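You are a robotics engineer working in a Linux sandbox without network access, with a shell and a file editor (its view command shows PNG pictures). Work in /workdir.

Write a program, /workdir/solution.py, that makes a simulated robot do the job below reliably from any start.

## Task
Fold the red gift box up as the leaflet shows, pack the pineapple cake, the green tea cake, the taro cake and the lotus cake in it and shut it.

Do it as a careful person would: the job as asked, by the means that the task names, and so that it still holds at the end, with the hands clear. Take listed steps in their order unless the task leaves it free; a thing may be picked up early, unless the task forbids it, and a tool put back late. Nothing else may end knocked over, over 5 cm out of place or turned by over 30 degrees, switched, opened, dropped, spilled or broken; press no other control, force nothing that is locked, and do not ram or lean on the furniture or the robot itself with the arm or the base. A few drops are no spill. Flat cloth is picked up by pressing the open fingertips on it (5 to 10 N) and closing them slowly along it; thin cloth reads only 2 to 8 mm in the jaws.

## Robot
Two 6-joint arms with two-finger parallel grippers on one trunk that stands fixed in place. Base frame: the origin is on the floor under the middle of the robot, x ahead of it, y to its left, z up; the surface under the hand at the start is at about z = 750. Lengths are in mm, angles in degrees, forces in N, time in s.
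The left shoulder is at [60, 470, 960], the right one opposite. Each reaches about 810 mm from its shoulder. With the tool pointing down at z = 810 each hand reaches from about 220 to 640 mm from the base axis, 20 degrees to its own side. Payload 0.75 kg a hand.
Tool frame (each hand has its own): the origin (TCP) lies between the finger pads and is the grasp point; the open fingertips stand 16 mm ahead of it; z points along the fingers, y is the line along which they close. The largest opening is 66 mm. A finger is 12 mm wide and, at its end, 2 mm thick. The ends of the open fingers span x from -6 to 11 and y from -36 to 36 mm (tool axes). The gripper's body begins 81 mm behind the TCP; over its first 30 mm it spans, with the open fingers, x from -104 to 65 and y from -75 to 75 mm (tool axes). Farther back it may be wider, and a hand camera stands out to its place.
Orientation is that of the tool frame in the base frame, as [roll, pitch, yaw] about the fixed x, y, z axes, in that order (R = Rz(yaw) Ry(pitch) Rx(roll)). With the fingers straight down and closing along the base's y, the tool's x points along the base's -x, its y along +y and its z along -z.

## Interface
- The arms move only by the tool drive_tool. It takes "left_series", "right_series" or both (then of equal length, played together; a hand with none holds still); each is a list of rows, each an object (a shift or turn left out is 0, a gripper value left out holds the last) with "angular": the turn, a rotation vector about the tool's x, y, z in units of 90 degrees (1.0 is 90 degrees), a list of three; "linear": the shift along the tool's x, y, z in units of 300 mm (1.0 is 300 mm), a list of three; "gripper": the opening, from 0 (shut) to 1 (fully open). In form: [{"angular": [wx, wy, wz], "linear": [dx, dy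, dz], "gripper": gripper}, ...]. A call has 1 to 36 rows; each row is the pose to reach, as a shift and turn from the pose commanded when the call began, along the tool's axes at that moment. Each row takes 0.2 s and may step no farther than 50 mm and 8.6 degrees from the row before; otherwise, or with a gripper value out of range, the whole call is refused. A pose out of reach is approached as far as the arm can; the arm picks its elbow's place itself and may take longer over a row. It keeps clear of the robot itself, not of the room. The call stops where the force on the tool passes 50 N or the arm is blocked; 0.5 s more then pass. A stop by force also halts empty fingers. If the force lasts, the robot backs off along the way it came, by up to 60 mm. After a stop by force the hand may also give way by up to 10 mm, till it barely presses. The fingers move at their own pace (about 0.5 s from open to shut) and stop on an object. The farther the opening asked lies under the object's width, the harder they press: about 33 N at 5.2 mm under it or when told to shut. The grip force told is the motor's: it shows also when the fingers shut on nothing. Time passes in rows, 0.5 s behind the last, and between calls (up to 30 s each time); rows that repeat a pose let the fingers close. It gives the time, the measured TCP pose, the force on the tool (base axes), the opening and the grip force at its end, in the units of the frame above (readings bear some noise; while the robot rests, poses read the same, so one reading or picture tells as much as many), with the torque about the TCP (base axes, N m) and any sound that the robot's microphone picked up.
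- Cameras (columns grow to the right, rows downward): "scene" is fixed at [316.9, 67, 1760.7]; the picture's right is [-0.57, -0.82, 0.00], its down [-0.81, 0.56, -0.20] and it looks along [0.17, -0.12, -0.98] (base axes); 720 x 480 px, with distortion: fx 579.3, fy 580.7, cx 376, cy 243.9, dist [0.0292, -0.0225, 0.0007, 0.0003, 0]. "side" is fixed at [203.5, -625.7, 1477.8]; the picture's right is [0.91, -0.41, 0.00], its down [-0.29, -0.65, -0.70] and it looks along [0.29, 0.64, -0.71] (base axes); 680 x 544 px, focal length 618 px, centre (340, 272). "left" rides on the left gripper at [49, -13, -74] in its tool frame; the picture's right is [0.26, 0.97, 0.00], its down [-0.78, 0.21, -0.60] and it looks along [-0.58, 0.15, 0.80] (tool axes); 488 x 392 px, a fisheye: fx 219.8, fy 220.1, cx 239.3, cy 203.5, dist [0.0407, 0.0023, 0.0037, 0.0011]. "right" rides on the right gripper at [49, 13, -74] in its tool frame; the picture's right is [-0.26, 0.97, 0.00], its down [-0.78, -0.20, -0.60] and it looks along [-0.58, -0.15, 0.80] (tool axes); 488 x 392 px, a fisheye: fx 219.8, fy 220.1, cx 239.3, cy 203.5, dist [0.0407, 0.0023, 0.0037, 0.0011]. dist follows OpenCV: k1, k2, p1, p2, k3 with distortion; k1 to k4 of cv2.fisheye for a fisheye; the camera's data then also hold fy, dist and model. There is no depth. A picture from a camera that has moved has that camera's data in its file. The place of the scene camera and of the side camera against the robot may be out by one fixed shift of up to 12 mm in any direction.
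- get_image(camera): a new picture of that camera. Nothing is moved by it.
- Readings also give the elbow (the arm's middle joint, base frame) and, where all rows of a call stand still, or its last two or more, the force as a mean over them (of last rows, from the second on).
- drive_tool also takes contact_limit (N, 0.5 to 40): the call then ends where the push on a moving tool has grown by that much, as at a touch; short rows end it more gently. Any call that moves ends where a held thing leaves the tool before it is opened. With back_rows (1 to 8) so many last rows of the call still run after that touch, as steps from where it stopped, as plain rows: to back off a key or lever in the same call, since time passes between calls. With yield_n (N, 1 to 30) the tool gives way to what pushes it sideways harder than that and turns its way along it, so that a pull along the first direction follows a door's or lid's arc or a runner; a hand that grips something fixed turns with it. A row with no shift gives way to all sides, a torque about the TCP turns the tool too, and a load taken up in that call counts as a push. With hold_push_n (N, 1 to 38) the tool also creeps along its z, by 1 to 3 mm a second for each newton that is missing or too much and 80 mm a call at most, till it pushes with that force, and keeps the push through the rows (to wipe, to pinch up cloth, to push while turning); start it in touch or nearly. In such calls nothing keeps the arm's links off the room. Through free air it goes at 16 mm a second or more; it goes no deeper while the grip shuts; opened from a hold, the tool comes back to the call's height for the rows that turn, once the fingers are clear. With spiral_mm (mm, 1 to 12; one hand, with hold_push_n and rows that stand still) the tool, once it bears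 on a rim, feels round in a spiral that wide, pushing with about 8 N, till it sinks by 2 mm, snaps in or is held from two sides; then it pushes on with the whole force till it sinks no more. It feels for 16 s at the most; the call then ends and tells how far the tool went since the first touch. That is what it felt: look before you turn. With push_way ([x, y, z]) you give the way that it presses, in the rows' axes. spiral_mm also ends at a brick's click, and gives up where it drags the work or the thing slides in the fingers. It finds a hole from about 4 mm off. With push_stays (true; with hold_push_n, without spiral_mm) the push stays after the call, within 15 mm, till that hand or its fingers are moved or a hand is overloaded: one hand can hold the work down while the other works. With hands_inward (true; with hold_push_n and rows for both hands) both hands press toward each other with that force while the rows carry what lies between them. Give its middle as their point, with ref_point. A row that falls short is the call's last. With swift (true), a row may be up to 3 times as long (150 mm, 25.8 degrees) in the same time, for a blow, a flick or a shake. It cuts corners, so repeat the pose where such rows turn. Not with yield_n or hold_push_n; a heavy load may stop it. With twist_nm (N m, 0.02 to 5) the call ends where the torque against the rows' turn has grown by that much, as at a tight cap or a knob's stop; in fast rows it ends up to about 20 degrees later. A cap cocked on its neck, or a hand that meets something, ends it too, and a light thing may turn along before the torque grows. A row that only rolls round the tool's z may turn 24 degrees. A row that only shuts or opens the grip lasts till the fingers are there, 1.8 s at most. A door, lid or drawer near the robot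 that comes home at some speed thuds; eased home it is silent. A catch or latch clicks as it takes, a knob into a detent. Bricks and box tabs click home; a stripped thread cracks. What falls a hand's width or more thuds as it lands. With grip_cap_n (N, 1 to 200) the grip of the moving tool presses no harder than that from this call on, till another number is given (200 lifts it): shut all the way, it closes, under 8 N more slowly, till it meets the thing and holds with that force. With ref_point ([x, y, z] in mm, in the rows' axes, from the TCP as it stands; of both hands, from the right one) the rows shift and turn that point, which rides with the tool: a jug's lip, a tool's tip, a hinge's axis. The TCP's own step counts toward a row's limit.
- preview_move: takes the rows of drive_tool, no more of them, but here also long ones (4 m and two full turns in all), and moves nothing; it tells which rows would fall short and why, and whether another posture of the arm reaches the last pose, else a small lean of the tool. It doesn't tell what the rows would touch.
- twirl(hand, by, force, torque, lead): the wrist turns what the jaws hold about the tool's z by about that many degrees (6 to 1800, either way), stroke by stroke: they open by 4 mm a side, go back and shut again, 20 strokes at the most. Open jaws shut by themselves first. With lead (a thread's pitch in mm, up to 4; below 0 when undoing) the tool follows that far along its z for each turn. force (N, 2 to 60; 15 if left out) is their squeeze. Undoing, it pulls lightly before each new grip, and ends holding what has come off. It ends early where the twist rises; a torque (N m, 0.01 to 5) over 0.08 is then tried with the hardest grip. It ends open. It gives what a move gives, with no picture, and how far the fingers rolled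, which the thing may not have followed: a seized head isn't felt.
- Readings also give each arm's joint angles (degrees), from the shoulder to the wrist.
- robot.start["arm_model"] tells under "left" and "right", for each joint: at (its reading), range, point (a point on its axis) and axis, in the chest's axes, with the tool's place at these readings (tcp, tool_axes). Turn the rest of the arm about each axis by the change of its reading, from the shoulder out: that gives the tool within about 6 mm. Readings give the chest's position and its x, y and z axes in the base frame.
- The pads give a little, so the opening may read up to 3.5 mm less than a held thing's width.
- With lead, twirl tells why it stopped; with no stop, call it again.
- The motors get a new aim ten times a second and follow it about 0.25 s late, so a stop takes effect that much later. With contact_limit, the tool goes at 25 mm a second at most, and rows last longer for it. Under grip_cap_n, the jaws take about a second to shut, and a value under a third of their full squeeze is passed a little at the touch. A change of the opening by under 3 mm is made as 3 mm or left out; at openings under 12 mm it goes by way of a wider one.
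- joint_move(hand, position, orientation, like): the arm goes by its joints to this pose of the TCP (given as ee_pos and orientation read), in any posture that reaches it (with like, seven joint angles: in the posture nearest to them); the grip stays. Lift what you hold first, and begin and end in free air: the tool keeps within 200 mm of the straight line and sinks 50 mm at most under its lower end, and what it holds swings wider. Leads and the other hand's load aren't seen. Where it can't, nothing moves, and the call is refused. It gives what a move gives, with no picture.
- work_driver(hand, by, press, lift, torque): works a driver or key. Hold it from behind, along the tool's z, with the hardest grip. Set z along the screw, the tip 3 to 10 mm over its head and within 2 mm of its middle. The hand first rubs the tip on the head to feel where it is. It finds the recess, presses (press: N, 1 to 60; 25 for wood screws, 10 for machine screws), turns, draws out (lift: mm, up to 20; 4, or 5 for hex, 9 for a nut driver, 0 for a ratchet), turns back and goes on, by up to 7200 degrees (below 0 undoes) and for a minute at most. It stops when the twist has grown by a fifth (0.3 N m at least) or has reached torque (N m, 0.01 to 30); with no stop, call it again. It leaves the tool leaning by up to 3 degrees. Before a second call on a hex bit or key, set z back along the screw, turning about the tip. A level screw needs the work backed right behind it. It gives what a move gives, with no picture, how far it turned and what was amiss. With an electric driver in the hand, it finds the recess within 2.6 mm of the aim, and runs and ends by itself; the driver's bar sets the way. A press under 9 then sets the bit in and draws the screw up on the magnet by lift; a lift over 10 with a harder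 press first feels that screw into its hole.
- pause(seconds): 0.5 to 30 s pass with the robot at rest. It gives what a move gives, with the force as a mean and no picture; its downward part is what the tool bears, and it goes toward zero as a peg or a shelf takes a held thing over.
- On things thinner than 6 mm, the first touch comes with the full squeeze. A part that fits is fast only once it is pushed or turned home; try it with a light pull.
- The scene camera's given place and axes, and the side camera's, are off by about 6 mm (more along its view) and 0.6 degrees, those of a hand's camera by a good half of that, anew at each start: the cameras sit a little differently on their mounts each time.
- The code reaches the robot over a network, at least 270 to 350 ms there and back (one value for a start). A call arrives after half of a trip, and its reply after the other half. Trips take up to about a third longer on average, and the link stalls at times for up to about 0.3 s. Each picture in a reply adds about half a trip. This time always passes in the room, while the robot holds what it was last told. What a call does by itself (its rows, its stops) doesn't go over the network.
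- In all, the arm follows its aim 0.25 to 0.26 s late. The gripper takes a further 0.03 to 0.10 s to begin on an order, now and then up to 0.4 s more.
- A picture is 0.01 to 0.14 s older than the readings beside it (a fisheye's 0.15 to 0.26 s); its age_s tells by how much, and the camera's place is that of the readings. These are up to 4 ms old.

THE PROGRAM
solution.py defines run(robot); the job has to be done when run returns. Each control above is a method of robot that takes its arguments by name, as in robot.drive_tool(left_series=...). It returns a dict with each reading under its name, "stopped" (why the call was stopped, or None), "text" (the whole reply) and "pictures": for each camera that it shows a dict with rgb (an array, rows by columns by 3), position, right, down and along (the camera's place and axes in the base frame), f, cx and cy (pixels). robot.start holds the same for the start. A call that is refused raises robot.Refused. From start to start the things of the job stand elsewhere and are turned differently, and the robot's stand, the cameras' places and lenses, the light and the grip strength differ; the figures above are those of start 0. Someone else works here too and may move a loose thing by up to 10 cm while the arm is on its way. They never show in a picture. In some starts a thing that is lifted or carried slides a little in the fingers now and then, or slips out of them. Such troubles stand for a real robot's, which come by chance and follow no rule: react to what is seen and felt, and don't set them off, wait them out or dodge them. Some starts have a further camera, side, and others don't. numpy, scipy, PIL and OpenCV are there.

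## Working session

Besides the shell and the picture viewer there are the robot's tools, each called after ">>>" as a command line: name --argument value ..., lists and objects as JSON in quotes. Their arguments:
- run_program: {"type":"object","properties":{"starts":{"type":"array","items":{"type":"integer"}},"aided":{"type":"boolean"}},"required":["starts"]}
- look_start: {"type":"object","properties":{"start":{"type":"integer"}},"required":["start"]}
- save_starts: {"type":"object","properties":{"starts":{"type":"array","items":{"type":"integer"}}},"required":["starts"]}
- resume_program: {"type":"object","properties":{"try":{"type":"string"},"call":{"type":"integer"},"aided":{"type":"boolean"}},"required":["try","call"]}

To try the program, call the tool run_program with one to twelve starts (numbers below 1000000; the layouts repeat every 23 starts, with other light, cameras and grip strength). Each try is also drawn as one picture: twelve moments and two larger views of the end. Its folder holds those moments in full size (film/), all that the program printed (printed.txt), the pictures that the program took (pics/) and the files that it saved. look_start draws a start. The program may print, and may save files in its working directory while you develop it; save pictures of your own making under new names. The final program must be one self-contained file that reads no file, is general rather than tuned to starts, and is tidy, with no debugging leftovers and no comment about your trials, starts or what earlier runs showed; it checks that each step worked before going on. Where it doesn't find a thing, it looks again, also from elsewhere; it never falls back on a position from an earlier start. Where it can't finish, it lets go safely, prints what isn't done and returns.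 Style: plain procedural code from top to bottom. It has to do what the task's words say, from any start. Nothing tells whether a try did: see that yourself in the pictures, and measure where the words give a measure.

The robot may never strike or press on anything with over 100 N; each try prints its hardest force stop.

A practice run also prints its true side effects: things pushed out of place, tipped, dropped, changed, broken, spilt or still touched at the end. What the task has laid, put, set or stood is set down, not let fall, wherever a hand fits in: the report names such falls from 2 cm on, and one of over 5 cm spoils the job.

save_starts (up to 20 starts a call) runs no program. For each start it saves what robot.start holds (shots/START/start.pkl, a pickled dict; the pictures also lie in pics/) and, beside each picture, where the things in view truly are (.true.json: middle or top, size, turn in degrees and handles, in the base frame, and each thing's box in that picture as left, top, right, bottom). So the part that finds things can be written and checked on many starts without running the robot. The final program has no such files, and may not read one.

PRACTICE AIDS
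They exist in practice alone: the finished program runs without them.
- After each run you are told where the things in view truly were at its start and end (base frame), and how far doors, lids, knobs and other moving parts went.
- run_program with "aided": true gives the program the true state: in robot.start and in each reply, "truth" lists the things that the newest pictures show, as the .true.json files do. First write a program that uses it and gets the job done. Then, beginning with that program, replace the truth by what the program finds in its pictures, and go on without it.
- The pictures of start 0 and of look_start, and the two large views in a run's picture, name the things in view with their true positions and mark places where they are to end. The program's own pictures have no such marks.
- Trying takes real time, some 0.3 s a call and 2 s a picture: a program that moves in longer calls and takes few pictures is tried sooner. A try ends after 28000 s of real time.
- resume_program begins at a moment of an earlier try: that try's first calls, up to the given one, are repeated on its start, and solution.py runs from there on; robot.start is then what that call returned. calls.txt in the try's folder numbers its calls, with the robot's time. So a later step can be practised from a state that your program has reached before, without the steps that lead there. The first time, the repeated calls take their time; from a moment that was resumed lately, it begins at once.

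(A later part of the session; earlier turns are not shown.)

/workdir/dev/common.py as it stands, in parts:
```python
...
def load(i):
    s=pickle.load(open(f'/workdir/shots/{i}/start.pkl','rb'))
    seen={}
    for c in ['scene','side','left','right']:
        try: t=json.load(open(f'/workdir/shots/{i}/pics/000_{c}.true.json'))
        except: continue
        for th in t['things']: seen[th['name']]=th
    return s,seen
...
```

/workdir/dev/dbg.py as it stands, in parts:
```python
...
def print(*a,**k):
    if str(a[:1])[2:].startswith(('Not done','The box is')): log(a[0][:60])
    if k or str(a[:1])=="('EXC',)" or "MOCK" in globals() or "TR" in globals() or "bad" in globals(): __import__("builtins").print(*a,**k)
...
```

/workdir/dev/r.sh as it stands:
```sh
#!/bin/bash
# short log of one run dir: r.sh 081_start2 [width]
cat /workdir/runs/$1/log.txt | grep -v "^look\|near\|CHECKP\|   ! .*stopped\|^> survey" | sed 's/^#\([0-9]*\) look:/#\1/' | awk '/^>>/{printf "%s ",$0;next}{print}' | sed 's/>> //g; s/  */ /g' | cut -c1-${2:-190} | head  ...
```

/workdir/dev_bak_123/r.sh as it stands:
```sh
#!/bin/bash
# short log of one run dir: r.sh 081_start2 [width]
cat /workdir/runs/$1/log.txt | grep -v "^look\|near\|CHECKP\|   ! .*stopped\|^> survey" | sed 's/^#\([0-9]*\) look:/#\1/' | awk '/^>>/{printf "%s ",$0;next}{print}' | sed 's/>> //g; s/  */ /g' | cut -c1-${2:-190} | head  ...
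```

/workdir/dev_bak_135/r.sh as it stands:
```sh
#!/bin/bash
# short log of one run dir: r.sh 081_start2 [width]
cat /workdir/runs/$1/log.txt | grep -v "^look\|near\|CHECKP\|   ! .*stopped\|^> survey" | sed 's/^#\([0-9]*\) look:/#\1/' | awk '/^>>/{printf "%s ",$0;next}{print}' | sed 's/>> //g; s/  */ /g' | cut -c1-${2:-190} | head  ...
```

```bash
cd /workdir/dev && cat p.py m.py z.py
```

```text
# ---------------------------------------------------------------- the cakes

FACES = [(54.0, 33.0, 22.0), (54.0, 22.0, 33.0), (33.0, 22.0, 54.0)]


def patch(pic, frame, half):
    """Logarithm of the picture on a frame's xy plane, one cell a millimetre."""
    X, Y = np.mgrid[-half:half + 1, -half:half + 1]
    at = project(pic, apply(inv(pic["pose"]) @ frame, np.stack([X, Y, 0 * X], -1))).astype(np.float32)
    return np.log(cv2.remap(redness(pic)[1], at[..., 0], at[..., 1], cv2.INTER_LINEAR, borderMode=cv2.BORDER_REPLICATE) + 0.1)


def fit_face(pic, xy, size, reach=22):
    """The best match of a carton's top face near a place: how sharply the colour changes all round it, and its pose."""
    a, b, half = int(size[0]), int(size[1]), reach + 32
    long, short = (a - 4) // 2 | 1, (b - 4) // 2 | 1

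    def match(yaw):
        frame = level(*xy, STATE["box"][2, 3] + size[2], np.radians(yaw))
        image = cv2.GaussianBlur(patch(pic, frame, half), (0, 0), 0.8)
        image -= 0.8 * image.mean(2, keepdims=True)
        ends = np.linalg.norm(cv2.blur(np.gradient(image, axis=0), (short, 1)), axis=2)
        sides = np.linalg.norm(cv2.blur(np.gradient(image, axis=1), (1, long)), axis=2)
        edges = [np.roll(ends, (k, s * (short // 2)), (0, 1)) for k in (a // 2, a // 2 - a) for s in (1, -1)]
        edges += [np.roll(sides, (s * (long // 2), k), (0, 1)) for k in (b // 2, b // 2 - b) for s in (1, -1)]
        score = (8 / np.sum(1 / (np.array(edges) + 1e-6), 0))[32:-32, 32:-32]
        i, j = np.unravel_index(np.argmax(score), score.shape)
        return score[i, j], yaw, frame @ shift(i - reach + a % 2 / 2, j - reach + b % 2 / 2, 0)

    yaw = max(map(match, range(0, 180, 5)), key=FIRST)[1]
    return max(map(match, range(yaw - 3, yaw + 4)), key=FIRST)[::2]


def tint(pic, top, size):
    """Colour of a top face against the table round it: red and blue over green, and brightness."""
    image = patch(pic, top, 55)
    a, b = int(size[0] / 2) - 3, int(size[1] / 2) - 3
    ring = np.vstack([image[0], image[-1], image[:, 0], image[:, -1]])
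    table = np.median(ring[ring.min(1) >= np.median(ring.min(1))], 0)
    r, g, b = np.mean(image[55 - a:56 + a, 55 - b:56 + b], (0, 1)) - table
    return np.array([r - g, b - g, g])


TINTS = {"pineapple": (0.16, -0.92), "green tea": (-0.29, -0.38), "taro": (0.16, 0.33), "lotus": (0.06, -0.025)}


def check_cake(pic, name, xy, reach=22):
    """The named cake near a place in a picture: the sharpness of its edges, its top face and its size; None if it isn't there."""
    found = []
    for size in FACES:
        sharpness, top = fit_face(pic, xy, size, reach)
        colour = tint(pic, top, size)
        odd = np.log(complex(*colour[:2]) / complex(*TINTS[name]) + 1e-9)
        if sharpness > 0.006 and abs(odd.real) < 1.1 and abs(odd.imag) < 0.5 + 0.04 / np.hypot(*TINTS[name]) and colour[2] > -1.1:
            found.append((sharpness * (1 if size == FACES[0] else 0.6), top, size))
    return max(found, key=FIRST, default=None)


def confirm_cake(pics, name, xy):
    """Like check_cake, for the fit that the other pictures bear out best, and with the sum of their sharpness."""
    fits = sorted(filter(None, (check_cake(pic, name, xy, 14) for pic in pics)), key=FIRST)
    backed = [(sum(sharpness for sharpness, T, faces in fits[:i] if faces == size and alike(T, top, 9)), top, size)
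              for i, (_, top, size) in enumerate(fits)]
    return max(backed, key=FIRST, default=(0, None, None))


def alike(A, B, within):
    """Whether two poses of a cake's top face are nearly the same."""
    return np.linalg.norm((A - B)[:2, 3]) < within and abs(A[:2, 0] @ B[:2, 0]) > 0.975


def spot_cakes(pics):
    """For each cake, the places where the pictures agree on a blot of its tint, the likeliest first."""
    sums, count = dict.fromkeys(TINTS, 0), 0.3
    for pic in pics:
        red, even = (from_above(pic, image, STATE["box"][2, 3] + 18, 3.0) for image in redness(pic))
        seen = even.max(2) > 0.35
        card = cv2.dilate(cv2.erode(np.uint8(red > 0.2), np.ones((4, 4))), np.ones((11, 11))) > 0
        chroma = np.log((even[..., ::2] + 0.1) / (even[..., 1:2] + 0.1)) * (seen & ~card)[..., None]
        table = [cv2.medianBlur(np.uint8(np.clip(128 + 400 * chroma[..., k], 0, 255)), 35) / 400 - 0.32 for k in (0, 1)]
        for name, colour in TINTS.items():
            share = (chroma[..., 0] - table[0] + 1j * (chroma[..., 1] - table[1])) / complex(*colour)
            blot = np.clip(share.real - min(0.7, 4 * np.hypot(*colour)) * np.abs(share.imag), -1, 1) * (seen & ~card) * np.where(np.abs(share) < 6, 1, -1)
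            sums[name] += seen * (cv2.blur(blot, (11, 11)) - 2 * np.abs(cv2.blur(blot, (35, 35))))
        count += seen
    places = {}
    for name in TINTS:
        score = cv2.GaussianBlur(sums[name] / count, (0, 0), 1.5)
        peaks = np.argwhere((score == cv2.dilate(score, np.ones((21, 21)))) & (score > 0.1))
        spots = [3.0 * at - [0, 750] for at in sorted(peaks, key=lambda at: -score[tuple(at)])]
        places[name] = [xy for xy in spots if 200 < xy[0] < 760 and abs(xy[1]) < 650][:6]
    return places


def find_cakes(names):
    """Look the table over, from other places if need be, till the named cakes are found."""
    pics, missing = [], list(names)
    for waists, enough in (((35, 0), 0.025), ((-20, 55), 0.02), ((15, 70), 0.01)):
        for waist in waists:
            for hands in ([HANDS] if waist < 40 else [HANDS[:1], HANDS[1:]]):
                rows = {hand: swing(hand, np.r_[np.radians(waist) * (hand in hands), HOME[1:]], 66) for hand in HANDS}
                send({hand: rows[hand] + rows[hand][-1:] for hand in HANDS})
                pics += [snap(name) for name in hands + tuple(STATE["fixed"])]
        places = spot_cakes(pics)
        for name in list(missing):
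            support, *fit = max((confirm_cake(pics, name, xy) for xy in places[name]), key=FIRST, default=[0])
            if support > enough:
                STATE["cakes"][name] = fit
                missing.remove(name)
        if not missing:
            return pics
    raise Trouble("not found: " + ", ".join(missing))


def choose_grasp(top, packing):
    """The hand and the fingertips' pose on a cake, best on its ends; for packing upright and on its ends."""
    choices = []
    for hand in HANDS:
        for quarter in (1, 3) if packing else range(4):
            for tilt in (0,) if packing else (0, 15, -15, 30, -30, 40, -40):
                grasp = shift(0, 0, -5) @ turn(2, quarter * np.pi / 2) @ turn(1, np.radians(180 + tilt)) @ shift(0, 0, 5 if packing else 9)
                T = top @ grasp
                way = [T, T @ shift(0, 0, -80)] + [shift(6, -6 * SIDE[hand], z) @ T for z in (0, 45)]
                if all(reachable(hand, P) for P in way) and apply(T, HAND_CORNERS[HAND_CORNERS[:, 2] < 0])[:, 2].min() > STATE["box"][2, 3] + 32:
                    q = joints_for(hand, T)
                    choices.append((abs(tilt) / 15 - 3 * (quarter % 2) + abs(q[5]) / 2 - SIDE[hand] * top[1, 3] / 100, hand, grasp))
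    return min(choices, key=FIRST)[1:] if choices else None


def pick(name, packing):
    """Go over a cake, look at it from there, and take it gently; gives the hand and its grasp."""
    for _ in range(5):
        top, size = STATE["cakes"][name]
        choice = choose_grasp(top, packing)
        if choice is None:
            raise Trouble("the %s cake is out of reach" % name)
        hand, grasp = choice
        above = top @ grasp @ shift(0, 0, -80)
        send({hand: swing(hand, joints_for(hand, above), 66), other(hand): swing(other(hand), HOME)})
        settle(hand, 2)
        fit = check_cake(snap(hand), name, top[:2, 3])
        if fit is None:
            find_cakes([name])
            continue
        STATE["cakes"][name] = fit[1:]
        seen = fit[1] @ turn(2, np.pi * (fit[1][:2, 0] @ top[:2, 0] < 0))
        if fit[2] == size and alike(seen, top, 12):
            break
    else:
        raise Trouble("the %s cake doesn't stay in its place" % name)
    move(hand, seen @ grasp @ shift(0, 0, -28))
    settle(hand)
    move(hand, seen @ grasp, speed=40)
    settle(hand)
    move(hand, grip=np.abs(grasp[:2, 1]) @ size[:2] - 2)
    STATE["carrying"] = hand, shift(0, 0, 4) @ seen @ grasp
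    move(hand, shift(0, 0, 34) @ seen @ grasp, speed=60)
    if not holding(hand):
        raise Trouble("the %s cake isn't in the fingers" % name)
    return hand, grasp


def set_down(hand, T, grip):
    """Lower a cake to a pose and open as it arrives, so that the fingers never bear down on it."""
    if not holding(hand):
        raise Trouble("the cake has slipped out of the fingers")
    move(hand, shift(0, 0, 26) @ T, speed=60)
    settle(hand)
    STATE["carrying"], low = None, shift(0, 0, 2.5) @ T
    send({hand: route(hand, [low], 24) + route(hand, [low], grip=grip)})


def clearance(xy):
    """How far a cake there keeps from the blank on its way, and from the hands as they work at its sides."""
    start, goal = ((T @ MIDDLE)[:2, 3] for T in (STATE["box"], STATE["bench"]))
    from_blank = np.linalg.norm(np.linspace(start, goal, 12) - xy, axis=1) - np.linspace(265, 290, 12)
    return min(*from_blank, np.hypot(xy[0] + 20 - folding_place()[0, 3], abs(xy[1]) - 318) - 65)


def park(name):
    """Set a cake down on a free place beside the work, within easy reach."""
    hand, grasp = pick(name, False)
    start, size = ARM[hand]["aim"] @ inv(grasp), STATE["cakes"][name][1]
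    others = [top[:2, 3] for key, (top, _) in STATE["cakes"].items() if key != name]
    spots = []
    for xy in map(np.array, itertools.product(range(320, 581, 20), SIDE[hand] * np.arange(260, 581, 20))):
        room = min(clearance(xy), *(np.linalg.norm(xy - p) - 75 for p in others), 30)
        if room > 8 and on_table(xy, 60):
            spots.append((abs(xy[0] - 345) + abs(xy[1]) - 10 * room, xy))
    for _, xy in sorted(spots, key=FIRST):
        for spin in np.radians([0, 30, -30, 60, -60, 90, -90, 120, -120]):
            path = [shift(*(t * (xy - start[:2, 3])), 0) @ start @ turn(2, t * spin) for t in np.linspace(0, 1, 9)]
            goal = shift(0, 0, -34) @ path[-1]
            if all(reachable(hand, T @ grasp) for T in path + [goal]) and reachable(hand, goal @ grasp @ shift(0, 0, -65)):
                move(hand, *[T @ grasp for T in path], speed=140)
                set_down(hand, goal @ grasp, 66)
                STATE["cakes"][name] = goal, size
                return release(hand, 66)
    raise Trouble("there is no free place for the %s cake" % name)


def pack(name, u, v):
    """Set a cake down on the floor of the box."""
    if choose_grasp(STATE["cakes"][name][0], True) is None:
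        park(name)
    hand = choose_grasp(STATE["cakes"][name][0], True)[0]
    goal = level(STATE["bench"][0, 3] + 10, 45 * SIDE[hand], STATE["box"][2, 3], np.pi / 2)
    if not reachable(hand, tool([u - 12 * SIDE[hand], v, 90], -UP, [0, 1, 0])):
        bring(goal)
        look()
    hand, grasp = pick(name, True)
    size = STATE["cakes"][name][1]
    goals = [STATE["box"] @ level(u, v, CARD + size[2], yaw) @ grasp for yaw in (0, np.pi)]
    goal = min(goals, key=lambda T: T[0, 0])
    over = shift(0, 0, 70) @ goal
    near = shift(0, SIDE[hand] * 190 - (goal - STATE["box"])[1, 3], 0)
    move(hand, *straight(hand, near @ shift(0, 0, 32) @ goal), near @ over, over, speed=140)
    settle(hand)
    set_down(hand, goal, size[0] + 7)
    STATE["cakes"][name] = goal @ inv(grasp), size
    move(hand, shift(0, 0, 20) @ goal, speed=40)
    move(hand, over, near @ over)


def packed(u, v):
    """Whether both hands' cameras show a cake at that place in the box."""
    look()
    X, Y = np.mgrid[-20:21:4, -10:11:4]
    points = apply(STATE["box"], np.stack([X + u, Y + v, 0 * X + 23], -1))
    for pic in STATE["pics"][:2]:
        at = project(pic, apply(inv(pic["pose"]), points)).astype(np.float32)
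        if np.mean(cv2.remap(redness(pic)[0], at[..., 0], at[..., 1], cv2.INTER_LINEAR) < 0.22) < 0.4:
            return False
    return True


# ---------------------------------------------------------------- moving the arms

TIP = shift(2.5, 0, 16)
MASSES = [(1, 0.79, [20, 0, 226]), (2, 0.32, [0, 0, 106]), (3, 0.41, [0, 0, 251]), (4, 0.12, [0, 0, 47]),
          (5, 0.85, [-17, 0, 109])]
STIFFNESS = np.array([75.0, 340.0, 270.0, 70.0, 90.0, 15.0])
SAG = np.radians([0, 0.145, 0.09, 0.4, 0.3, 0])
DRAG = np.radians([0.16, 0.33, 0.42, 0.2, 0.2, 0.25])
DRAG_BY_LOAD = np.radians([0, 0.058, 0, 0, 0, 0])
HOME = np.radians([10, -5, 95, 0, 80, 0])
LOWEST = np.radians([-100, -95, 16, -160, 7, -165])
HIGHEST = np.radians([120, 67, 170, 160, 120, 165])

STATE = {}
ARM = {}


class Trouble(Exception):
    """A step could not be done."""


def jacobian(hand, q, point=None, frames=None):
    """Shift (mm) and turn of a point on the arm for each radian of each joint."""
    frames = frames or links(hand, q)
    point = (frames[6] @ TIP)[:3, 3] if point is None else point
    lines = np.array([frames[i][:3, 1] if i in (1, 2, 4) else -SIDE[hand] * frames[i][:3, 2] for i in range(6)])
    return np.c_[np.cross(lines, point - np.array([F[:3, 3] for F in frames[:6]])), lines].T


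def weight_torque(hand, q):
    frames = links(hand, q)
    return sum(-9.81e-3 * mass * jacobian(hand, q, apply(frames[k], at), frames)[2] * (np.arange(6) <= k)
               for k, mass, at in MASSES)


def tip_pose(hand, q=None):
    """Where the fingertips truly are."""
    arm = ARM[hand]
    return arm["base"] @ links(hand, (arm["q"] if q is None else q) + arm["offsets"])[6] @ TIP


def joints_for(hand, T):
    q = solve_joints(hand, inv(ARM[hand]["base"]) @ T @ inv(TIP))
    if q is None or np.any(q < LOWEST) or np.any(q > HIGHEST):
        raise Trouble("a place is out of the %s hand's reach" % hand)
    return q - ARM[hand]["offsets"]


def note(reply):
    STATE["reply"] = reply
    for hand in HANDS:
        q = read_joints(reply, hand)
        miss = read_pose(reply, hand)[:3, 3] - links(hand, q)[6][:3, 3]
        J = jacobian(hand, q)[:3]
        ARM[hand]["q"] = q + J.T @ np.linalg.solve(J @ J.T + 1e4 * np.eye(3), miss)
    return reply


def jump(hand, q):
    """Go to a posture by the joints. This also makes the commanded pose known again."""
    T = links(hand, q)[6]
    note(STATE["robot"].joint_move(hand=hand, position=T[:3, 3].tolist(),
                                   orientation=Rot.from_matrix(T[:3, :3]).as_euler("xyz", degrees=True).tolist()))
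    ARM[hand].update(command=T, wanted=q, aim=tip_pose(hand, q), lean=np.zeros(6), trim=np.zeros(6), force=np.zeros(3),
                     guessed=False)


def command_for(hand, T, force):
    """The pose to command so that the soft arm, with its sag and friction, gets to T and pushes there."""
    arm = ARM[hand]
    q = joints_for(hand, T)
    load = weight_torque(hand, q)
    arm["lean"] = np.clip(arm["lean"] + (q - arm["wanted"]) / np.radians(0.1), -1, 1)
    arm.update(wanted=q, aim=T, force=force)
    push = jacobian(hand, q)[:3].T @ force / 1000 / STIFFNESS
    return links(hand, q - SAG * load + arm["lean"] * (DRAG + DRAG_BY_LOAD * np.abs(load)) + push + arm["trim"])[6]


def blend(A, B, t):
    step = untwist(inv(A) @ B)
    return A @ twist(step * t)


def send(commands, **options):
    """Play lists of (commanded pose, opening), one list a hand. Card that gives way in the jaws doesn't end them."""
    count = max(len(rows) for rows in commands.values())
    queue = [{hand: rows[min(i, len(rows) - 1)] for hand, rows in commands.items()} for i in range(count)]
    while queue:
        part, series = [], {hand + "_series": [] for hand in queue[0]}
        last = {hand: ARM[hand]["command"] for hand in queue[0]}
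        while queue and len(part) < 36:
            steps = [untwist(inv(last[hand]) @ queue[0][hand][0]) for hand in last]
            n = 1 + int(max(max(np.linalg.norm(v[:3]) / 45, np.linalg.norm(v[3:]) / np.radians(8)) for v in steps))
            row = {hand: (blend(last[hand], T, 1 / n), grip) for hand, (T, grip) in queue[0].items()}
            ways = {hand: untwist(inv(ARM[hand]["command"]) @ row[hand][0]) / np.repeat([300, np.pi / 2], 3) for hand in last}
            if max(np.linalg.norm(v.reshape(2, 3), axis=1).max() for v in ways.values()) > 0.97:
                break
            for hand, v in ways.items():
                series[hand + "_series"].append({"linear": v[:3].tolist(), "angular": v[3:].tolist(), "gripper": float(row[hand][1] / 66)})
                last[hand] = row[hand][0]
            part.append(row)
            queue = queue[n == 1:]
        reply = note(STATE["robot"].drive_tool(**series, **options))
        STATE["heard"] += [line for line in reply["text"].splitlines() if "click" in line]
        for hand in last:
            ARM[hand]["command"], ARM[hand]["grip"] = part[-1][hand]
        if reply["stopped"]:
            held = {hand: (arm["command"], arm["grip"]) for hand, arm in ARM.items()}
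            for hand, arm in ARM.items():
                arm.update(command=links(hand, arm["q"] - SAG * weight_torque(hand, arm["q"]))[6], guessed=True)
            slip = re.search(r"row (\d+).*held thing left", reply["stopped"])
            if STATE["carrying"] or not slip:
                raise Trouble(reply["stopped"])
            queue = [{**held, **row} for row in part[int(slip[1]) - 1:] + queue]


def route(hand, poses, speed=100, grip=None, force=(0, 0, 0)):
    """Commands along straight lines through the given fingertip poses, at a speed in mm/s."""
    arm = ARM[hand]
    poses = [arm["aim"]] + list(poses)
    steps = [untwist(inv(A) @ B) for A, B in zip(poses, poses[1:])]
    ends = np.cumsum([max(np.linalg.norm(v[:3]), 120 * np.linalg.norm(v[3:]), 1e-6) for v in steps])
    n = max(2, int(np.ceil(ends[-1] / (0.2 * speed))))
    marks = np.linspace(0, ends[-1], n + 1)[1:]
    if ends[-1] / n > 5:
        marks = np.r_[marks[:-1], ends[-1] - np.array([0.35, 0.08, 0]) * ends[-1] / n]
    before, rows = arm["force"], []
    for k, t in enumerate(np.interp(marks, np.r_[0, ends], np.arange(len(poses)))):
        i = min(int(t), len(steps) - 1)
        push = before + (np.asarray(force) - before) * min(1, (k + 1) / 2)
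        rows.append((command_for(hand, blend(poses[i], poses[i + 1], t - i), push), arm["grip"] if grip is None else grip))
    return rows


def move(hand, *poses, speed=100, grip=None, force=(0, 0, 0), **options):
    send({hand: route(hand, poses or [ARM[hand]["aim"]], speed, grip, force)}, **options)


def settle(hand, within=1.0):
    """In free air, work off what friction has left between the fingertips and their aim."""
    arm = ARM[hand]
    for _ in range(3):
        if np.linalg.norm(tip_pose(hand)[:3, 3] - arm["aim"][:3, 3]) < within:
            break
        miss = arm["wanted"] - arm["q"]
        off = np.abs(miss) * np.linalg.norm(jacobian(hand, arm["q"])[:3], axis=0) > 0.4 * within
        behind = off & (miss * arm["lean"] > 0) & (np.abs(arm["lean"]) > 0.9)
        arm["trim"] = np.clip(arm["trim"] + np.where(behind, miss, 0), -0.01, 0.01)
        arm["lean"] = np.where(off, np.sign(miss), arm["lean"])
        move(hand)


def swing(hand, q, grip=None):
    """Commands that take the arm to a posture by its joints, without letting the fingertips dip on the way."""
    start = ARM[hand]["wanted"]
    poses = [tip_pose(hand, between) for between in np.linspace(start, q, 2 + int(np.max(np.abs(q - start)) / np.radians(5)))]
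    lowest = min(poses[0][2, 3], poses[-1][2, 3], 900)
    ARM[hand]["trim"] = np.zeros(6)
    return route(hand, [shift(0, 0, max(0, lowest - T[2, 3])) @ T for T in poses[1:]], 170, grip)


def straight(hand, T):
    """Poses on the straight line to T, turned the way round that the wrist can go."""
    ends = ARM[hand]["aim"][:3, 3], T[:3, 3]
    postures = np.linspace(ARM[hand]["wanted"], joints_for(hand, T), 9)
    return [pose(tip_pose(hand, q)[:3, :3], p) for q, p in zip(postures, np.linspace(*ends, 9))]


def holding(hand):
    """Whether the jaws press on a cake; a faint reading is taken once more."""
    force = STATE["reply"][hand + "_finger_force"]
    if force < 1:
        force += note(STATE["robot"].pause(seconds=0.5))[hand + "_finger_force"]
    return force > 0.7 and STATE["reply"][hand + "_grip_width"] > 15


def recover():
    """Let go, draw both hands back from whatever they touch, and take up the home posture."""
    for hand in HANDS:
        ARM[hand].update(wanted=ARM[hand]["q"], aim=tip_pose(hand), force=np.zeros(3))
    if STATE["carrying"]:
        (hand, T), STATE["carrying"] = STATE["carrying"], None
        with contextlib.suppress(Trouble, STATE["robot"].Refused):
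            if holding(hand):
                move(hand, shift(0, 0, 75 + (T - tip_pose(hand))[2, 3]) @ tip_pose(hand))
                move(hand, *straight(hand, shift(0, 0, 75) @ T), T)
    widths = {hand: STATE["reply"][hand + "_grip_width"] for hand in HANDS}
    for back in (0, 70):
        for hand in HANDS:
            with contextlib.suppress(Trouble, STATE["robot"].Refused):
                T = ARM[hand]["aim"]
                if T[2, 3] < 960:
                    move(hand, shift(0, 0, 2 + back / 3) @ T @ shift(0, 0, -back), grip=min(66, widths[hand] + 22) * (widths[hand] > 0.7))
    for hand in HANDS:
        jump(hand, HOME)
    send({hand: swing(hand, HOME, 66) for hand in HANDS}, grip_cap_n=200)


def attempt(step, *args):
    """Do a step; where it goes wrong, let go and say so."""
    try:
        step(*args)
        return True
    except (Trouble, STATE["robot"].Refused) as why:
        print("%s: %s" % (step.__name__, why))
        recover()
        return False


def begin(robot):
    STATE.update(robot=robot, heard=[], fixed={}, views=[], folds=dict(FLAT), loose=set(), cakes={}, carrying=None)
    for hand in HANDS:
        mount = inv(read_pose(robot.start, hand) @ TIP) @ camera_pose(robot.start["pictures"][hand])
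        ARM[hand] = dict(base=np.eye(4), offsets=np.zeros(6), given_mount=mount, mount=mount, grip=66.0)
    for name in ("scene", "side"):
        if name in robot.start["pictures"]:
            STATE["fixed"][name] = camera_pose(robot.start["pictures"][name])
    for hand in HANDS:
        jump(hand, HOME)


# ---------------------------------------------------------------- the job

def find_blank():
    for _ in range(3):
        STATE["box"] = max((search_blank(snap(name), 750) for name in STATE["fixed"]), key=FIRST)[1]
        STATE.update(views=[], places=[])
        good = survey()
        if min(good[hand] for hand in HANDS) >= 4:
            return
    raise Trouble("the flat box isn't found")


def clear_bench():
    """Choose the place to work at, and set the cakes that lie in the way aside."""
    find_table(find_cakes(TINTS))
    STATE["nearest"] = next((x for x in range(362, 450, 5) if on_table((x, 0), 65)), 450)
    x = max(STATE["nearest"], min((STATE["box"] @ MIDDLE)[0, 3] - 25, 405))
    lid = np.sign(STATE["box"][1, 1])
    STATE["bench"] = level(x, -30 * lid, STATE["box"][2, 3], np.pi * (lid < 0))
    for _ in range(10):
        names = [name for name, (top, _) in STATE["cakes"].items() if clearance(top[:2, 3]) < 0]
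        if not names:
            return
        name = min(names, key=lambda name: STATE["cakes"][name][0][0, 3])
        if not attempt(park, name):
            find_cakes([name])
    raise Trouble("the cakes can't be moved out of the way")


def away(goal):
    """How far the box is from a pose."""
    return np.linalg.norm(untwist(inv(goal) @ STATE["box"]) * [1, 1, 1, 200, 200, 200])


def place_blank():
    """Drag the blank to the bench, or a little nearer; where the fingertips slip on it, push it by its edge."""
    step, fallback, goal = drag_blank, push_blank, STATE["bench"]
    look()
    for limit in np.interp(range(18), [7, 17], [34, 70]):
        before = STATE["box"]
        if away(shift(np.clip(before[0, 3], STATE["nearest"], goal[0, 3]) - goal[0, 3], 0, 0) @ goal) < limit:
            return
        done = attempt(step, goal)
        expected = away(before)
        look()
        if not done or away(before) < 0.35 * expected:
            step, fallback = fallback, step
    raise Trouble("the flat box doesn't slide into place")


def raise_wall(name):
    s = np.sign(STATE["box"][1, 1])
    behind, before = HANDS[::int(s)]
    for _ in range(7):
        folds = STATE["folds"]
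        if folds[name] > 63:
            return
        if folds["back"] + folds["lid"] < 15:
            attempt(raise_lid, behind)
            look("back lid", "tuck")
        elif name == "front":
            attempt(lift_front_wall if folds["front"] < 15 else press_front_wall, before, s)
            look("front", "fear+", "fear-", "lid")
        else:
            attempt(press_back_wall, behind, s)
            look("back lid", "tuck", "bear+", "bear-")
    raise Trouble("the %s wall doesn't stay up" % name)


def face_box():
    for limit in (17, 22, 26, 30):
        if away(folding_place()) < limit:
            return
        attempt(turn_box, folding_place())
        look()
    raise Trouble("the box doesn't turn")


def work_ears(hand, names):
    hold(other(hand), -32 * SIDE[hand], 0)
    for name in names:
        fold_ear(hand, name)
    let_go(other(hand))


def fold_ears(hand, n):
    for _ in range(4):
        names = [name for name in ("fear" + n, "bear" + n) if STATE["folds"][name] < 70]
        if not names:
            return
        face_box()
        attempt(work_ears, hand, names)
        look("front", "back", *names)
    raise Trouble("the ears don't stay in")


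def work_side(hand, n):
    holder, far = other(hand), "+-"[n == "+"]
    angles = [STATE["folds"][name + n] for name in ("outer", "top", "inner")]
    if angles[0] < 25:
        hold(holder, -32 * SIDE[hand], 0)
        if sum(angles) < 12:
            pry(hand, crease("inner" + n) @ shift(-3, 0, 0), 54.2, 76)
        elif sum(angles) < 28:
            raise_side(hand, n)
        else:
            lift_side(hand, n)
        let_go(holder)
    elif STATE["folds"]["outer" + far] > 80:
        hold(holder, -38 * SIDE[hand], -18, 20)
        roll_side(hand, n)
        step_back(holder)
        latch_side(hand, n)
    else:
        straight_up = angles[1] + angles[2] < 65
        if straight_up:
            square_walls(hand, n)
        roll_side(hand, n, held=straight_up)
        latch_side(hand, n)


def fold_side(hand, n):
    """Work on a side till it has clicked and stays upright, or has stayed upright twice; one that isn't caught springs back."""
    names, stood = [name + n for name in ("outer", "top", "inner", "fear", "bear")], False
    for _ in range(9):
        for worker, m in zip(HANDS, "+-"):
            if STATE["folds"]["outer" + m] < 25:
                fold_ears(worker, m)
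        face_box()
        STATE["heard"] = []
        attempt(work_side, hand, n)
        if not STATE["heard"]:
            STATE["folds"]["top" + n] = min(35, STATE["folds"]["top" + n])
        look("outer%s inner%s" % (n, n), "front", "back")
        stands = STATE["folds"]["outer" + n] > 68
        if stands and (STATE["heard"] or stood):
            STATE["folds"].update(dict.fromkeys(names, 90))
            STATE["loose"] -= set(names)
            return
        stood = stands
    raise Trouble("a side wall doesn't click in")


def pack_cakes():
    look()
    names = sorted(TINTS, key=lambda name: STATE["cakes"][name][0][1, 3])
    for name, (u, v) in zip(names, ((-30, -17), (-30, 25), (30, -17), (30, 25))):
        for _ in range(4):
            attempt(pack, name, u, v)
            if packed(u, v):
                break
            find_cakes([name])
        else:
            raise Trouble("the %s cake isn't packed" % name)


def fold_flaps():
    goal = level(max(430, STATE["bench"][0, 3]), 25, STATE["box"][2, 3], np.pi / 2)
    for _ in range(10):
        folds = STATE["folds"]
        wings = [(hand, name) for hand, name in zip(HANDS, ("wing+", "wing-")) if folds[name] < 72]
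        if away(goal) > 19:
            attempt(bring, goal)
            look()
        elif wings and folds["tuck"] < 25:
            attempt(work_wing, *wings[0])
            look("lid", wings[0][1])
        elif folds["tuck"] < 35:
            attempt(work_tuck)
            look("lid tuck")
        else:
            return
    raise Trouble("the lid's flaps don't stay folded")


def shut_lid():
    for fold in (110, 114, 118, 122):
        fold_flaps()
        pressed = attempt(work_lid, fold)
        look("lid tuck")
        if pressed and STATE["folds"]["lid"] > 81:
            return
    raise Trouble("the lid doesn't stay shut")


def run(robot):
    job = [("find the flat box", find_blank), ("find the cakes and make room", clear_bench), ("bring the flat box to hand", place_blank),
           ("raise the front wall", raise_wall, "front"), ("raise the back wall", raise_wall, "back"),
           ("turn the left ears in", fold_ears, "left", "+"), ("turn the right ears in", fold_ears, "right", "-"),
           ("roll the left side wall in", fold_side, "left", "+"), ("roll the right side wall in", fold_side, "right", "-"),
           ("press the side walls home", press_tops), ("pack the cakes", pack_cakes), ("shut the lid", shut_lid)]
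    begin(robot)
    while job and attempt(*job[0][1:]):
        job.pop(0)
    if job:
        print("Not done: %s." % "; ".join(map(FIRST, job)))
    else:
        print("The box is folded, packed and shut.")
```

```bash
cd /workdir/dev && ls /workdir/runs/186_start1056 | head -40; ./r.sh 186_start1056 250 | head -80; cat dbg.py
```

```text
124.ck
158.ck
188.ck
2.ck
220.ck
252.ck
285.ck
317.ck
346.ck
44.ck
54.ck
89.ck
calls.txt
end.ck
film
film.png
log.txt
near129.pkl
near161.pkl
near191.pkl
near223.pkl
near255.pkl
near290.pkl
near320.pkl
near350.pkl
near58.pkl
near93.pkl
over124.pkl
over158.pkl
over188.pkl
over220.pkl
over252.pkl
over285.pkl
over317.pkl
over346.pkl
over381.pkl
over54.pkl
over89.pkl
pics
pk00.pkl
2 find_blank 44 clear_bench found (8s, 8 pics) p[317. 292.] err [ 5.6 -0.5] 0 g[509. 261.] err [ 1.2 -7.2] -1 t[ 425. -219.] err [-1.2 -2.7] -2 l[ 436. -317.] err [-3.8 -6. ] -1 
54 park pineapple TROUBLE the pineapple cake isn't in the fingers ['park:1501', 'pick:1478']
#0 trouble: | box 356 37 748 -89 t0
found (2s, 8 pics) p[317. 292.] err [ 6.6 -1.4] 1 
89 park pineapple TROUBLE the pineapple cake isn't in the fingers ['park:1501', 'pick:1478']
#1 trouble: | box 356 37 748 -89 t0
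found (2s, 8 pics) p[315. 289.] err [ 5. -4.1] -1 
124 park pineapple TROUBLE the pineapple cake isn't in the fingers ['park:1501', 'pick:1478']
#2 trouble: | box 356 37 748 -89 t0
found (2s, 8 pics) p[315. 288.] err [ 4.5 -4.9] -1 
158 park pineapple TROUBLE the pineapple cake isn't in the fingers ['park:1501', 'pick:1478']
#3 trouble: | box 356 37 748 -89 t0
found (1s, 8 pics) p[316. 292.] err [ 5.2 -1.7] -2 
188 park pineapple TROUBLE the pineapple cake isn't in the fingers ['park:1501', 'pick:1478']
#4 trouble: | box 356 37 748 -89 t0
found (2s, 8 pics) p[315. 293.] err [ 5. -0.9] -2 
220 park pineapple TROUBLE the pineapple cake isn't in the fingers ['park:1501', 'pick:1478']
#5 trouble: | box 356 37 748 -89 t0
found (2s, 8 pics) p[316. 293.] err [ 6. -0.7] -2 
252 park pineapple TROUBLE the pineapple cake isn't in the fingers ['park:1501', 'pick:1478']
#6 trouble: | box 356 37 748 -89 t0
found (2s, 8 pics) p[317. 293.] err [ 6.2 -1.5] -2 
285 park pineapple TROUBLE the pineapple cake isn't in the fingers ['park:1501', 'pick:1478']
#7 trouble: | box 356 37 748 -89 t0
found (2s, 8 pics) p[315. 290.] err [ 3.7 -5.1] -2 
317 park pineapple TROUBLE the pineapple cake isn't in the fingers ['park:1501', 'pick:1478']
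#8 trouble: | box 356 37 748 -89 t0
found (2s, 8 pics) p[316. 293.] err [ 6. -0.7] -1 
346 park pineapple TROUBLE the pineapple cake isn't in the fingers ['park:1501', 'pick:1478']
#9 trouble: | box 356 37 748 -89 t0
found (1s, 8 pics) p[315. 290.] err [ 4.8 -5.1] -1 
TROUBLE the cakes can't be moved out of the way ['clear_bench:1708']
#10 trouble: | box 356 37 748 -89 t0
Not done: find the cakes and make room; bring the flat box t

# ---- debug helpers
import pickle, time, traceback
def log(*a):
    with open('log.txt','a') as f: __import__('builtins').print(*a,file=f)
np.set_printoptions(suppress=True,linewidth=200,precision=1)
SHORT={'front wall':'front','back wall':'back','lid':'lid','tuck flap':'tuck'}
for _s,_n in (('right','+'),('left','-')):
    for _a,_b in (('outer wall','outer'),('wall top','top'),('inner wall','inner'),('front ear','fear'),('back ear','bear'),('lid wing','wing')): SHORT[_s+' '+_a]=_b+_n
class Counted:
    def __init__(s,r,n=0): s.r=r; s.n=n; s.start=r.start; s.truth={}; s.Refused=getattr(r,"Refused",KeyError)
    def __getattr__(s,k):
        def f(**kw):
            s.n+=1; r=getattr(s.r,k)(**kw)
            if k in('drive_tool','joint_move','pause'):
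                for l in r['text'].splitlines():
                    if not l.startswith(('clock','left_','right_','chest','left joints allow','right joints allow','stops so far')): log('   !',s.n,l)
            if k=='get_image':
                for t in r.get('truth',[]): s.truth[t['name']]=t
            return r
        return f
def checkpoint(name):
    st={k:v for k,v in STATE.items() if k not in('robot','views','pics')}
    pickle.dump((st,ARM,STATE['robot'].n),open(name+'.ck','wb')); name.isdigit() or log("CHECKPOINT",name,"call",STATE["robot"].n)
def restore(robot,path):
    st,arm,n=pickle.load(open('/workdir/runs/'+path+'.ck','rb')); STATE.update(st); ARM.update(arm); STATE['robot']=Counted(robot,n); STATE['views']=[]; STATE.setdefault('loose',{n for n in STATE['folds'] if n not in STATE.get('latched',[]) and n[:3]!='top'}); STATE['folds']={**FLAT,**STATE['folds']}; STATE['carrying']=False; STATE.setdefault('nearest',362); STATE['talk']=0; [a.setdefault('guessed',False) for a in ARM.values()]
_k=[0]; _last={}
def peek(label,cams=('left','right','scene','side'),pics=None,extra=None):
    rb=STATE['robot']; ims=[]
    if not pics: rb.truth={}; pics=[snap(c) for c in cams if c in HANDS or c in STATE['fixed']]
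    pics=[{k:v for k,v in p.items() if k not in('red','even','votes')} for p in pics]
    for p in pics:
        im=p['rgb']; c=p['name']
        if c not in HANDS:
            m=apply(inv(p['pose'])@STATE['box'],[0,30,50]); u=project(p,m); s=400/(p['f']*400/m[2])
            im=cv2.warpAffine(im,np.array([[s,0,240-s*u[0]],[0,s,196-s*u[1]]]),(480,392),flags=cv2.INTER_CUBIC)
        ims.append((255*(im/255.)**0.7).astype(np.uint8))
    im=np.ascontiguousarray(np.hstack(ims)); cv2.putText(im,'%d %s'%(_k[0],label),(5,20),0,0.7,(0,0,255),2)
    cv2.imwrite('pk%02d.png'%_k[0],im[...,::-1])
    T=rb.truth; b=T.get('red gift box')
    pickle.dump((pics,T,{k:v for k,v in STATE.items() if k in('box','folds')},{h:(tip_pose(h),ARM[h]['q'],ARM[h]['grip']) for h in HANDS},extra),open('pk%02d.pkl'%_k[0],'wb'))
    log('#%d %s:'%(_k[0],label),' '.join('%s=%.0f'%x for x in sorted((SHORT[n[13:]],t['now']) for n,t in T.items() if 'now' in t and abs(t['now']-_last.get(n,0))>1.5)), '| box',b and '%d %d %d %d t%d'%(*b['centre'],b['yaw'],b['tilt'])); _k[0]+=1
    _last.update({n:t['now'] for n,t in T.items() if 'now' in t and abs(t['now']-_last.get(n,0))>1.5})
def where(h,label=''):
    with open('wh.pkl','ab') as f: pickle.dump((h,label,solve_joints(h,ARM[h]['command']),ARM[h]['q'],STATE['reply'][h+'_contact_force'],STATE['reply'][h+'_torque']),f)
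    B=STATE['box']; r=STATE['reply']
    log('  ',label,h[0],'at',(inv(B)@tip_pose(h))[:3,3],'aim',(inv(B)@ARM[h]['aim'])[:3,3],'F',np.array(r[h+'_contact_force'])@B[:3,:3],'w',r[h+'_grip_width'])
def print(*a,**k):
    if str(a[:1])[2:].startswith(('Not done','The box is')): log(a[0][:60])
    if k or str(a[:1])=="('EXC',)" or "MOCK" in globals() or "TR" in globals() or "bad" in globals(): __import__("builtins").print(*a,**k)
real_run=run
def run(robot):
    try: main(robot)
    except Exception: log(traceback.format_exc()[-700:]); print('EXC')
    checkpoint('end')
_look=look
def look(*s):
    if 'MOCK' in globals():
        send({h:swing(h,watching(h),66) for h in HANDS}); return 1
    rb=STATE['robot']; rb.truth={}; before=(STATE['box'],dict(STATE['folds'])); t0=time.process_time(); r=_look(*s); B=STATE['box']
    log('look %.2f (%.0fs) box'%(r,time.process_time()-t0),B[:3,3],'%.1f'%np.degrees(np.arctan2(B[1,0],B[0,0])),'moved',untwist(inv(before[0])@B)[[0,1,5]]*[1,1,57.3],' '.join('%s=%.0f'%(n,a) for n,a in sorted(STATE['folds'].items()) if abs(a)>2))
    peek('look',pics=STATE['pics'],extra=(before,s)); return r
_send0=send
def send(commands,**o):
    k=STATE.get('talk')
    if not k: return _send0(commands,**o)
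    n=max(map(len,commands.values()))
    for i in range(0,n,k):
        _send0({h:r[min(i,len(r)-1):i+k] for h,r in commands.items()},**o)
        for h in commands: where(h)
        if STATE.get('cams'): peek('t',STATE['cams'])
def traced(f,show=lambda r:''):
    def g(*a,**k):
        r=f(*a,**k); log('>',f.__name__,*[x for x in a if isinstance(x,str)],show(r),'call',STATE['robot'].n); return r
    g.__name__=f.__name__; return g
_attempt=attempt
def attempt(step,*a):
    def f(*a):
        try: step(*a)
        except Exception as e: log('TROUBLE',re.sub('the force on the tool passed its|\\(the readings.*','',str(e)),[x.name+':%d'%x.lineno for x in traceback.extract_tb(e.__traceback__)[1:]]); peek('trouble'); raise
    f.__name__=step.__name__
    if step is not stand_aside: checkpoint('%d'%STATE['robot'].n); log(">>",STATE["robot"].n,step.__name__,*[x for x in a if isinstance(x,str)])
    return _attempt(f,*a)
survey=traced(survey,str)
def cake_err(name,fit):
    t=STATE['robot'].truth.get(name+' cake')
    if not fit: return 'None'
    if not t: return str(fit[0][:2,3])
    return '%s err %s %.0f %s'%(fit[0][:2,3].round(),fit[0][:2,3]-t['centre'][:2],(np.degrees(np.arctan2(fit[0][1,0],fit[0][0,0]))-t['yaw']+90)%180-90,'' if fit[1]==FACES[0] else fit[1])
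def lean(p): return {k:v for k,v in p.items() if k not in('red','even','votes')}
_find_cakes=find_cakes
def find_cakes(names):
    t=time.process_time(); pics=_find_cakes(names)
    log('found (%.0fs, %d pics)'%(time.process_time()-t,len(pics)),*[n[0]+cake_err(n,STATE['cakes'][n]) for n in names])
    pickle.dump(([lean(p) for p in pics],STATE['box'],STATE['robot'].truth),open('over%d.pkl'%STATE['robot'].n,'wb')); return pics
_check_cake=check_cake
def check_cake(pic,name,xy,reach=22):
    r=_check_cake(pic,name,xy,reach)
    if reach==22:
        log('  near',name,cake_err(name,r and r[1:])); pickle.dump((lean(pic),name,xy,STATE['box'],STATE['robot'].truth),open('near%d.pkl'%STATE['robot'].n,'wb'))
    return r
_latch=latch_side
def latch_side(hand,n):
    log('>> w',STATE['reply'][hand+'_grip_width']); checkpoint('%d'%STATE['robot'].n); _latch(hand,n)
def auto(robot,runs):
    t=lambda r:float(open('/workdir/runs/%s/calls.txt'%r.split('/')[0]).read().splitlines()[int(r.split('/')[1])-1].split()[1])
    r=min(runs,key=lambda r:abs(t(r)-robot.start['clock'])); log(r); restore(robot,r)
_lg=let_go
def let_go(h,*a):
    if traceback.extract_stack()[-2].name=='press_lid': where(h,'lid')
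    _lg(h,*a)
def folds_now(label,h,n):
    rb=STATE['robot']; rb.truth={}
    for c in ('scene',)+HANDS: snap(c)
    t={SHORT[k[13:]]:v['now'] for k,v in rb.truth.items() if 'now' in v}; b=rb.truth.get('red gift box'); B=STATE['box']; r=STATE['reply']
    log('=',label,' '.join('%s=%.0f'%(k[:2],t[k]) for k in ['front','back']+[x+n for x in('outer','top','inner')] if k in t),b and '|%d %d %d t%d'%(*b['centre'],b['tilt']),(inv(B)@(tip_pose(h)-ARM[h]['aim']))[:3,3],'F',(np.array(r[h+'_contact_force'])@B[:3,:3]).round(),'w',r[h+'_grip_width'])
def lid_now(label,cams=('scene',)+HANDS):
    rb=STATE['robot']; rb.truth={}; pics=[snap(c) for c in cams]
    t={SHORT[k[13:]]:v['now'] for k,v in rb.truth.items() if 'now' in v}; B=STATE['box']; r=STATE['reply']
    c=[rb.truth.get('red gift box %s wall top'%s,{}).get('centre',[0])[0] for s in('right','left')]
    log('=',label,' '.join('%s=%.0f'%(k[:2],t[k]) for k in ('lid','tuck','front') if k in t),'x%d/%d'%tuple(c),*['%s F%s'%((tip_pose(h)-ARM[h]['aim'])[:3,3].round().astype(int),np.round(r[h+'_contact_force']).astype(int)) for h in HANDS],'w',r['left_grip_width'])
    return pics
```

```bash
cd /workdir/dev && sed -n 55,75p /workdir/runs/186_start1056/calls.txt | cut -c1-200; cat e71.py; python3 -c "
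import pickle
for r in ['186_start1056/89','186_start1060/end','186_start1053/end']:
    st,arm,n=pickle.load(open('/workdir/runs/'+r+'.ck','rb'))
    print(r,{k:v for k,v in st['reply'].items() if 'grip' in k or 'finger' in k})
"; ./r.sh 186_start1059 250 | tail -40; ./r.sh 186_start1053 250 | tail -30;  ./r.sh 186_start1060 250 | head -10
```

```text
55 110.3 s drive_tool
56 111.7 s drive_tool
57 113.0 s drive_tool
58 113.3 s get_image
59 115.5 s drive_tool
60 116.8 s drive_tool
61 118.0 s drive_tool
62 119.3 s drive_tool
63 121.3 s drive_tool
64 122.5 s drive_tool
65 123.8 s drive_tool
66 125.9 s drive_tool
67 127.0 s drive_tool
68 128.8 s drive_tool
69 130.1 s pause
70 130.5 s get_image
71 131.0 s get_image
72 131.5 s get_image
73 132.0 s get_image
74 133.5 s pause
75 135.2 s drive_tool
import collections
def main(robot):
    auto(robot,RUNS); global note; _n=note; R=[]
    def note(r): R.append(r); return _n(r)
    for name in ('pineapple','green tea','taro','lotus'):
        top,size=STATE['cakes'][name]; h,grasp=choose_grasp(top,False)
        send({h: swing(h, joints_for(h, top@grasp@shift(0,0,-80)), 66), other(h): swing(other(h), HOME)}); settle(h,2)
        fit=check_cake(snap(h),name,top[:2,3]); seen=fit[1]@turn(2,np.pi*(fit[1][:2,0]@top[:2,0]<0))
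        W=round(np.abs(grasp[:2,1])@size[:2])
        def s(r): return '%.1f/%.0f%s%s'%(W-r[h+'_grip_width'],r[h+'_finger_force'],'C'*('crack' in r['text']),'S'*bool(r['stopped']))
        out=[]; H=collections.Counter()
        move(h,seen@grasp@shift(0,0,-28)); settle(h)
        for i in range(30):
            move(h,seen@grasp@shift(0,0,-(i%3)),speed=40); R.clear()
            move(h,grip=W-2); move(h,shift(0,0,10)@seen@grasp); H[s(R[-1])]+=1; move(h,seen@grasp@shift(0,0,-(i%3)-1),speed=30); move(h,grip=66)
            if any(set('CS')&set(s(r)) for r in R): out.append('%d:'%i+'>'.join(map(s,R[:-1])))
            if any('C' in s(r) for r in R): break
        log(name[0],'n',i+1,*out[:6],*['%sx%d'%x for x in sorted(H.items())])
        move(h,seen@grasp@shift(0,0,-80),grip=66); E=[]
        for i in range(4): move(h,grip=W-2); E.append(s(R[-1])); move(h,grip=66)
        log('empty',*E)
RUNS=['168_start1041/54']
186_start1056/89 {'left_grip_width': 66.0, 'left_finger_force': 0.0, 'right_grip_width': 66.0, 'right_finger_force': 0.1}
186_start1060/end {'left_grip_width': 65.9, 'left_finger_force': 0.0, 'right_grip_width': 65.9, 'right_finger_force': 0.0}
186_start1053/end {'left_grip_width': 65.6, 'left_finger_force': 0.1, 'right_grip_width': 66.0, 'right_finger_force': 0.0}
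144 drag_blank #1 | box 421 27 756 -25 t0
156 drag_blank #2 | box 409 -23 756 -6 t0
167 raise_wall front 167 raise_lid left #3 lid=26 | box 409 -24 756 -6 t0
184 lift_front_wall right #4 front=34 lid=21 | box 406 -19 756 -5 t0
200 press_front_wall right #5 fear+=-32 fear-=-32 front=79 | box 408 -17 756 -5 t0
213 raise_wall back 213 press_back_wall left #6 back=79 bear+=-33 bear-=-33 lid=-46 | box 407 -17 756 -5 t0
230 fold_ears left + 230 turn_box #7 bear+=-24 | box 405 0 756 89 t0
244 work_ears left #8 bear+=85 bear-=-31 fear+=79 | box 404 0 756 89 t0
260 fold_ears right - 260 work_ears right #9 bear-=82 fear-=80 | box 404 1 755 89 t0
276 fold_side left + 276 work_side left + #10 inner+=30 | box 403 0 755 89 t0
292 work_side left + #11 inner+=27 outer+=43 | box 402 0 755 90 t0
308 work_side left + w 8.2 ! 344 heard: click, click
#12 bear+=90 fear+=90 inner+=100 outer+=90 top+=79 | box 402 3 755 90 t0
355 fold_side right - 355 work_side right - #13 inner-=30 | box 402 6 755 90 t0
374 work_side right - #14 outer-=42 | box 402 9 755 90 t0
390 work_side right - w 18.0 ! 405 heard: click, click
#15 bear-=90 inner-=94 outer-=90 top-=85 | box 401 9 755 91 t0
416 press_tops 420 pack_cakes #16 inner+=86 inner-=86 top+=93 top-=93 | box 401 9 755 91 t0
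426 pack taro #17 | box 401 9 755 91 t0
456 pack lotus #18 | box 401 9 755 91 t0
484 pack pineapple ! 492 heard: crack
TROUBLE the pineapple cake isn't in the fingers ['pack:1530', 'pick:1478']
#19 trouble: back=89 | box 401 9 755 91 t0
#20 | box 401 9 755 91 t0
found (2s, 8 pics) p[340. 436.] err [ 0.8 -4.6] 0 
522 pack pineapple TROUBLE the pineapple cake isn't in the fingers ['pack:1530', 'pick:1478']
#21 trouble: | box 401 9 755 91 t0
#22 | box 401 9 755 91 t0
found (1s, 8 pics) p[341. 438.] err [ 1.8 -3.9] 1 
562 pack pineapple TROUBLE the pineapple cake isn't in the fingers ['pack:1530', 'pick:1478']
#23 trouble: | box 401 9 755 91 t0
#24 | box 401 9 755 91 t0
found (2s, 8 pics) p[341. 438.] err [ 0.8 -3.9] 0 
598 pack pineapple TROUBLE the pineapple cake isn't in the fingers ['pack:1530', 'pick:1478']
#25 trouble: | box 401 9 755 91 t0
#26 | box 401 9 755 91 t0
found (2s, 8 pics) p[345. 445.] err [4.9 2.9] -1 
TROUBLE the pineapple cake isn't packed ['pack_cakes:1835']
#27 trouble: | box 401 9 755 91 t0
Not done: pack the cakes; shut the lid.
192 work_ears left #7 bear+=83 fear+=80 | box 405 -3 752 89 t0
208 fold_ears right - 208 work_ears right #8 bear-=81 fear-=79 | box 405 -3 752 90 t0
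224 fold_side left + 224 work_side left + #9 inner+=31 | box 405 -4 752 89 t0
243 work_side left + #10 inner+=27 outer+=41 | box 404 -3 752 89 t0
259 work_side left + w 9.2 ! 282 heard: click, click
#11 bear+=90 fear+=90 inner+=100 outer+=90 top+=79 | box 408 -2 752 90 t0
295 fold_side right - 295 work_side right - #12 inner-=30 | box 408 2 752 90 t0
311 work_side right - #13 bear-=85 fear-=83 outer-=41 | box 407 6 752 90 t0
327 work_side right - w 17.5 ! 342 heard: click, click
#14 bear-=90 fear-=90 inner-=96 lid=-46 outer-=90 top-=83 | box 406 6 752 90 t0
353 press_tops 357 pack_cakes #15 inner+=86 inner-=85 top+=93 top-=95 | box 405 6 752 90 t0
363 pack taro TROUBLE the taro cake isn't in the fingers ['pack:1530', 'pick:1478']
#16 trouble: front=89 | box 405 6 752 90 t0
#17 back=90 | box 405 6 752 90 t0
found (2s, 8 pics) t[ 456. -400.] err [-1.8 1.5] 0 
406 pack taro TROUBLE the taro cake isn't in the fingers ['pack:1530', 'pick:1478']
#18 trouble: | box 405 6 752 90 t0
#19 | box 405 6 752 90 t0
found (2s, 8 pics) t[ 455. -401.] err [-1.3 1.2] 1 
443 pack taro TROUBLE the taro cake isn't in the fingers ['pack:1530', 'pick:1478']
#20 trouble: | box 405 6 752 90 t0
#21 | box 405 6 752 90 t0
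found (1s, 8 pics) t[ 456. -400.] err [-1.8 1.9] 0 
483 pack taro TROUBLE the taro cake isn't in the fingers ['pack:1530', 'pick:1478']
#22 trouble: | box 405 6 752 90 t0
#23 | box 405 6 752 90 t0
found (2s, 8 pics) t[ 454. -400.] err [-1.8 1.7] 1 
TROUBLE the taro cake isn't packed ['pack_cakes:1835']
#24 trouble: | box 405 6 752 90 t0
Not done: pack the cakes; shut the lid.
2 find_blank 44 clear_bench found (7s, 8 pics) p[325. 530.] err [ 0.9 -5.4] 0 g[368. 405.] err [ 1.2 -0.6] 0 t[ 423. -205.] err [9.2 0.9] 1 l[ 603. -186.] err [8.4 1.9] 1 
54 park taro TROUBLE the taro cake isn't in the fingers ['park:1501', 'pick:1478']
#0 trouble: | box 396 18 743 -35 t0
found (1s, 8 pics) t[ 418. -210.] err [ 5.6 -1.6] 0 
84 park taro TROUBLE the taro cake isn't in the fingers ['park:1501', 'pick:1478']
#1 trouble: | box 396 18 743 -35 t0
found (1s, 8 pics) t[ 418. -210.] err [ 5.6 -1.6] 0 
115 park taro TROUBLE the taro cake isn't in the fingers ['park:1501', 'pick:1478']
#2 trouble: | box 396 18 743 -35 t0
found (2s, 8 pics) t[ 414. -212.] err [ 5.1 -1.7] 0 
```

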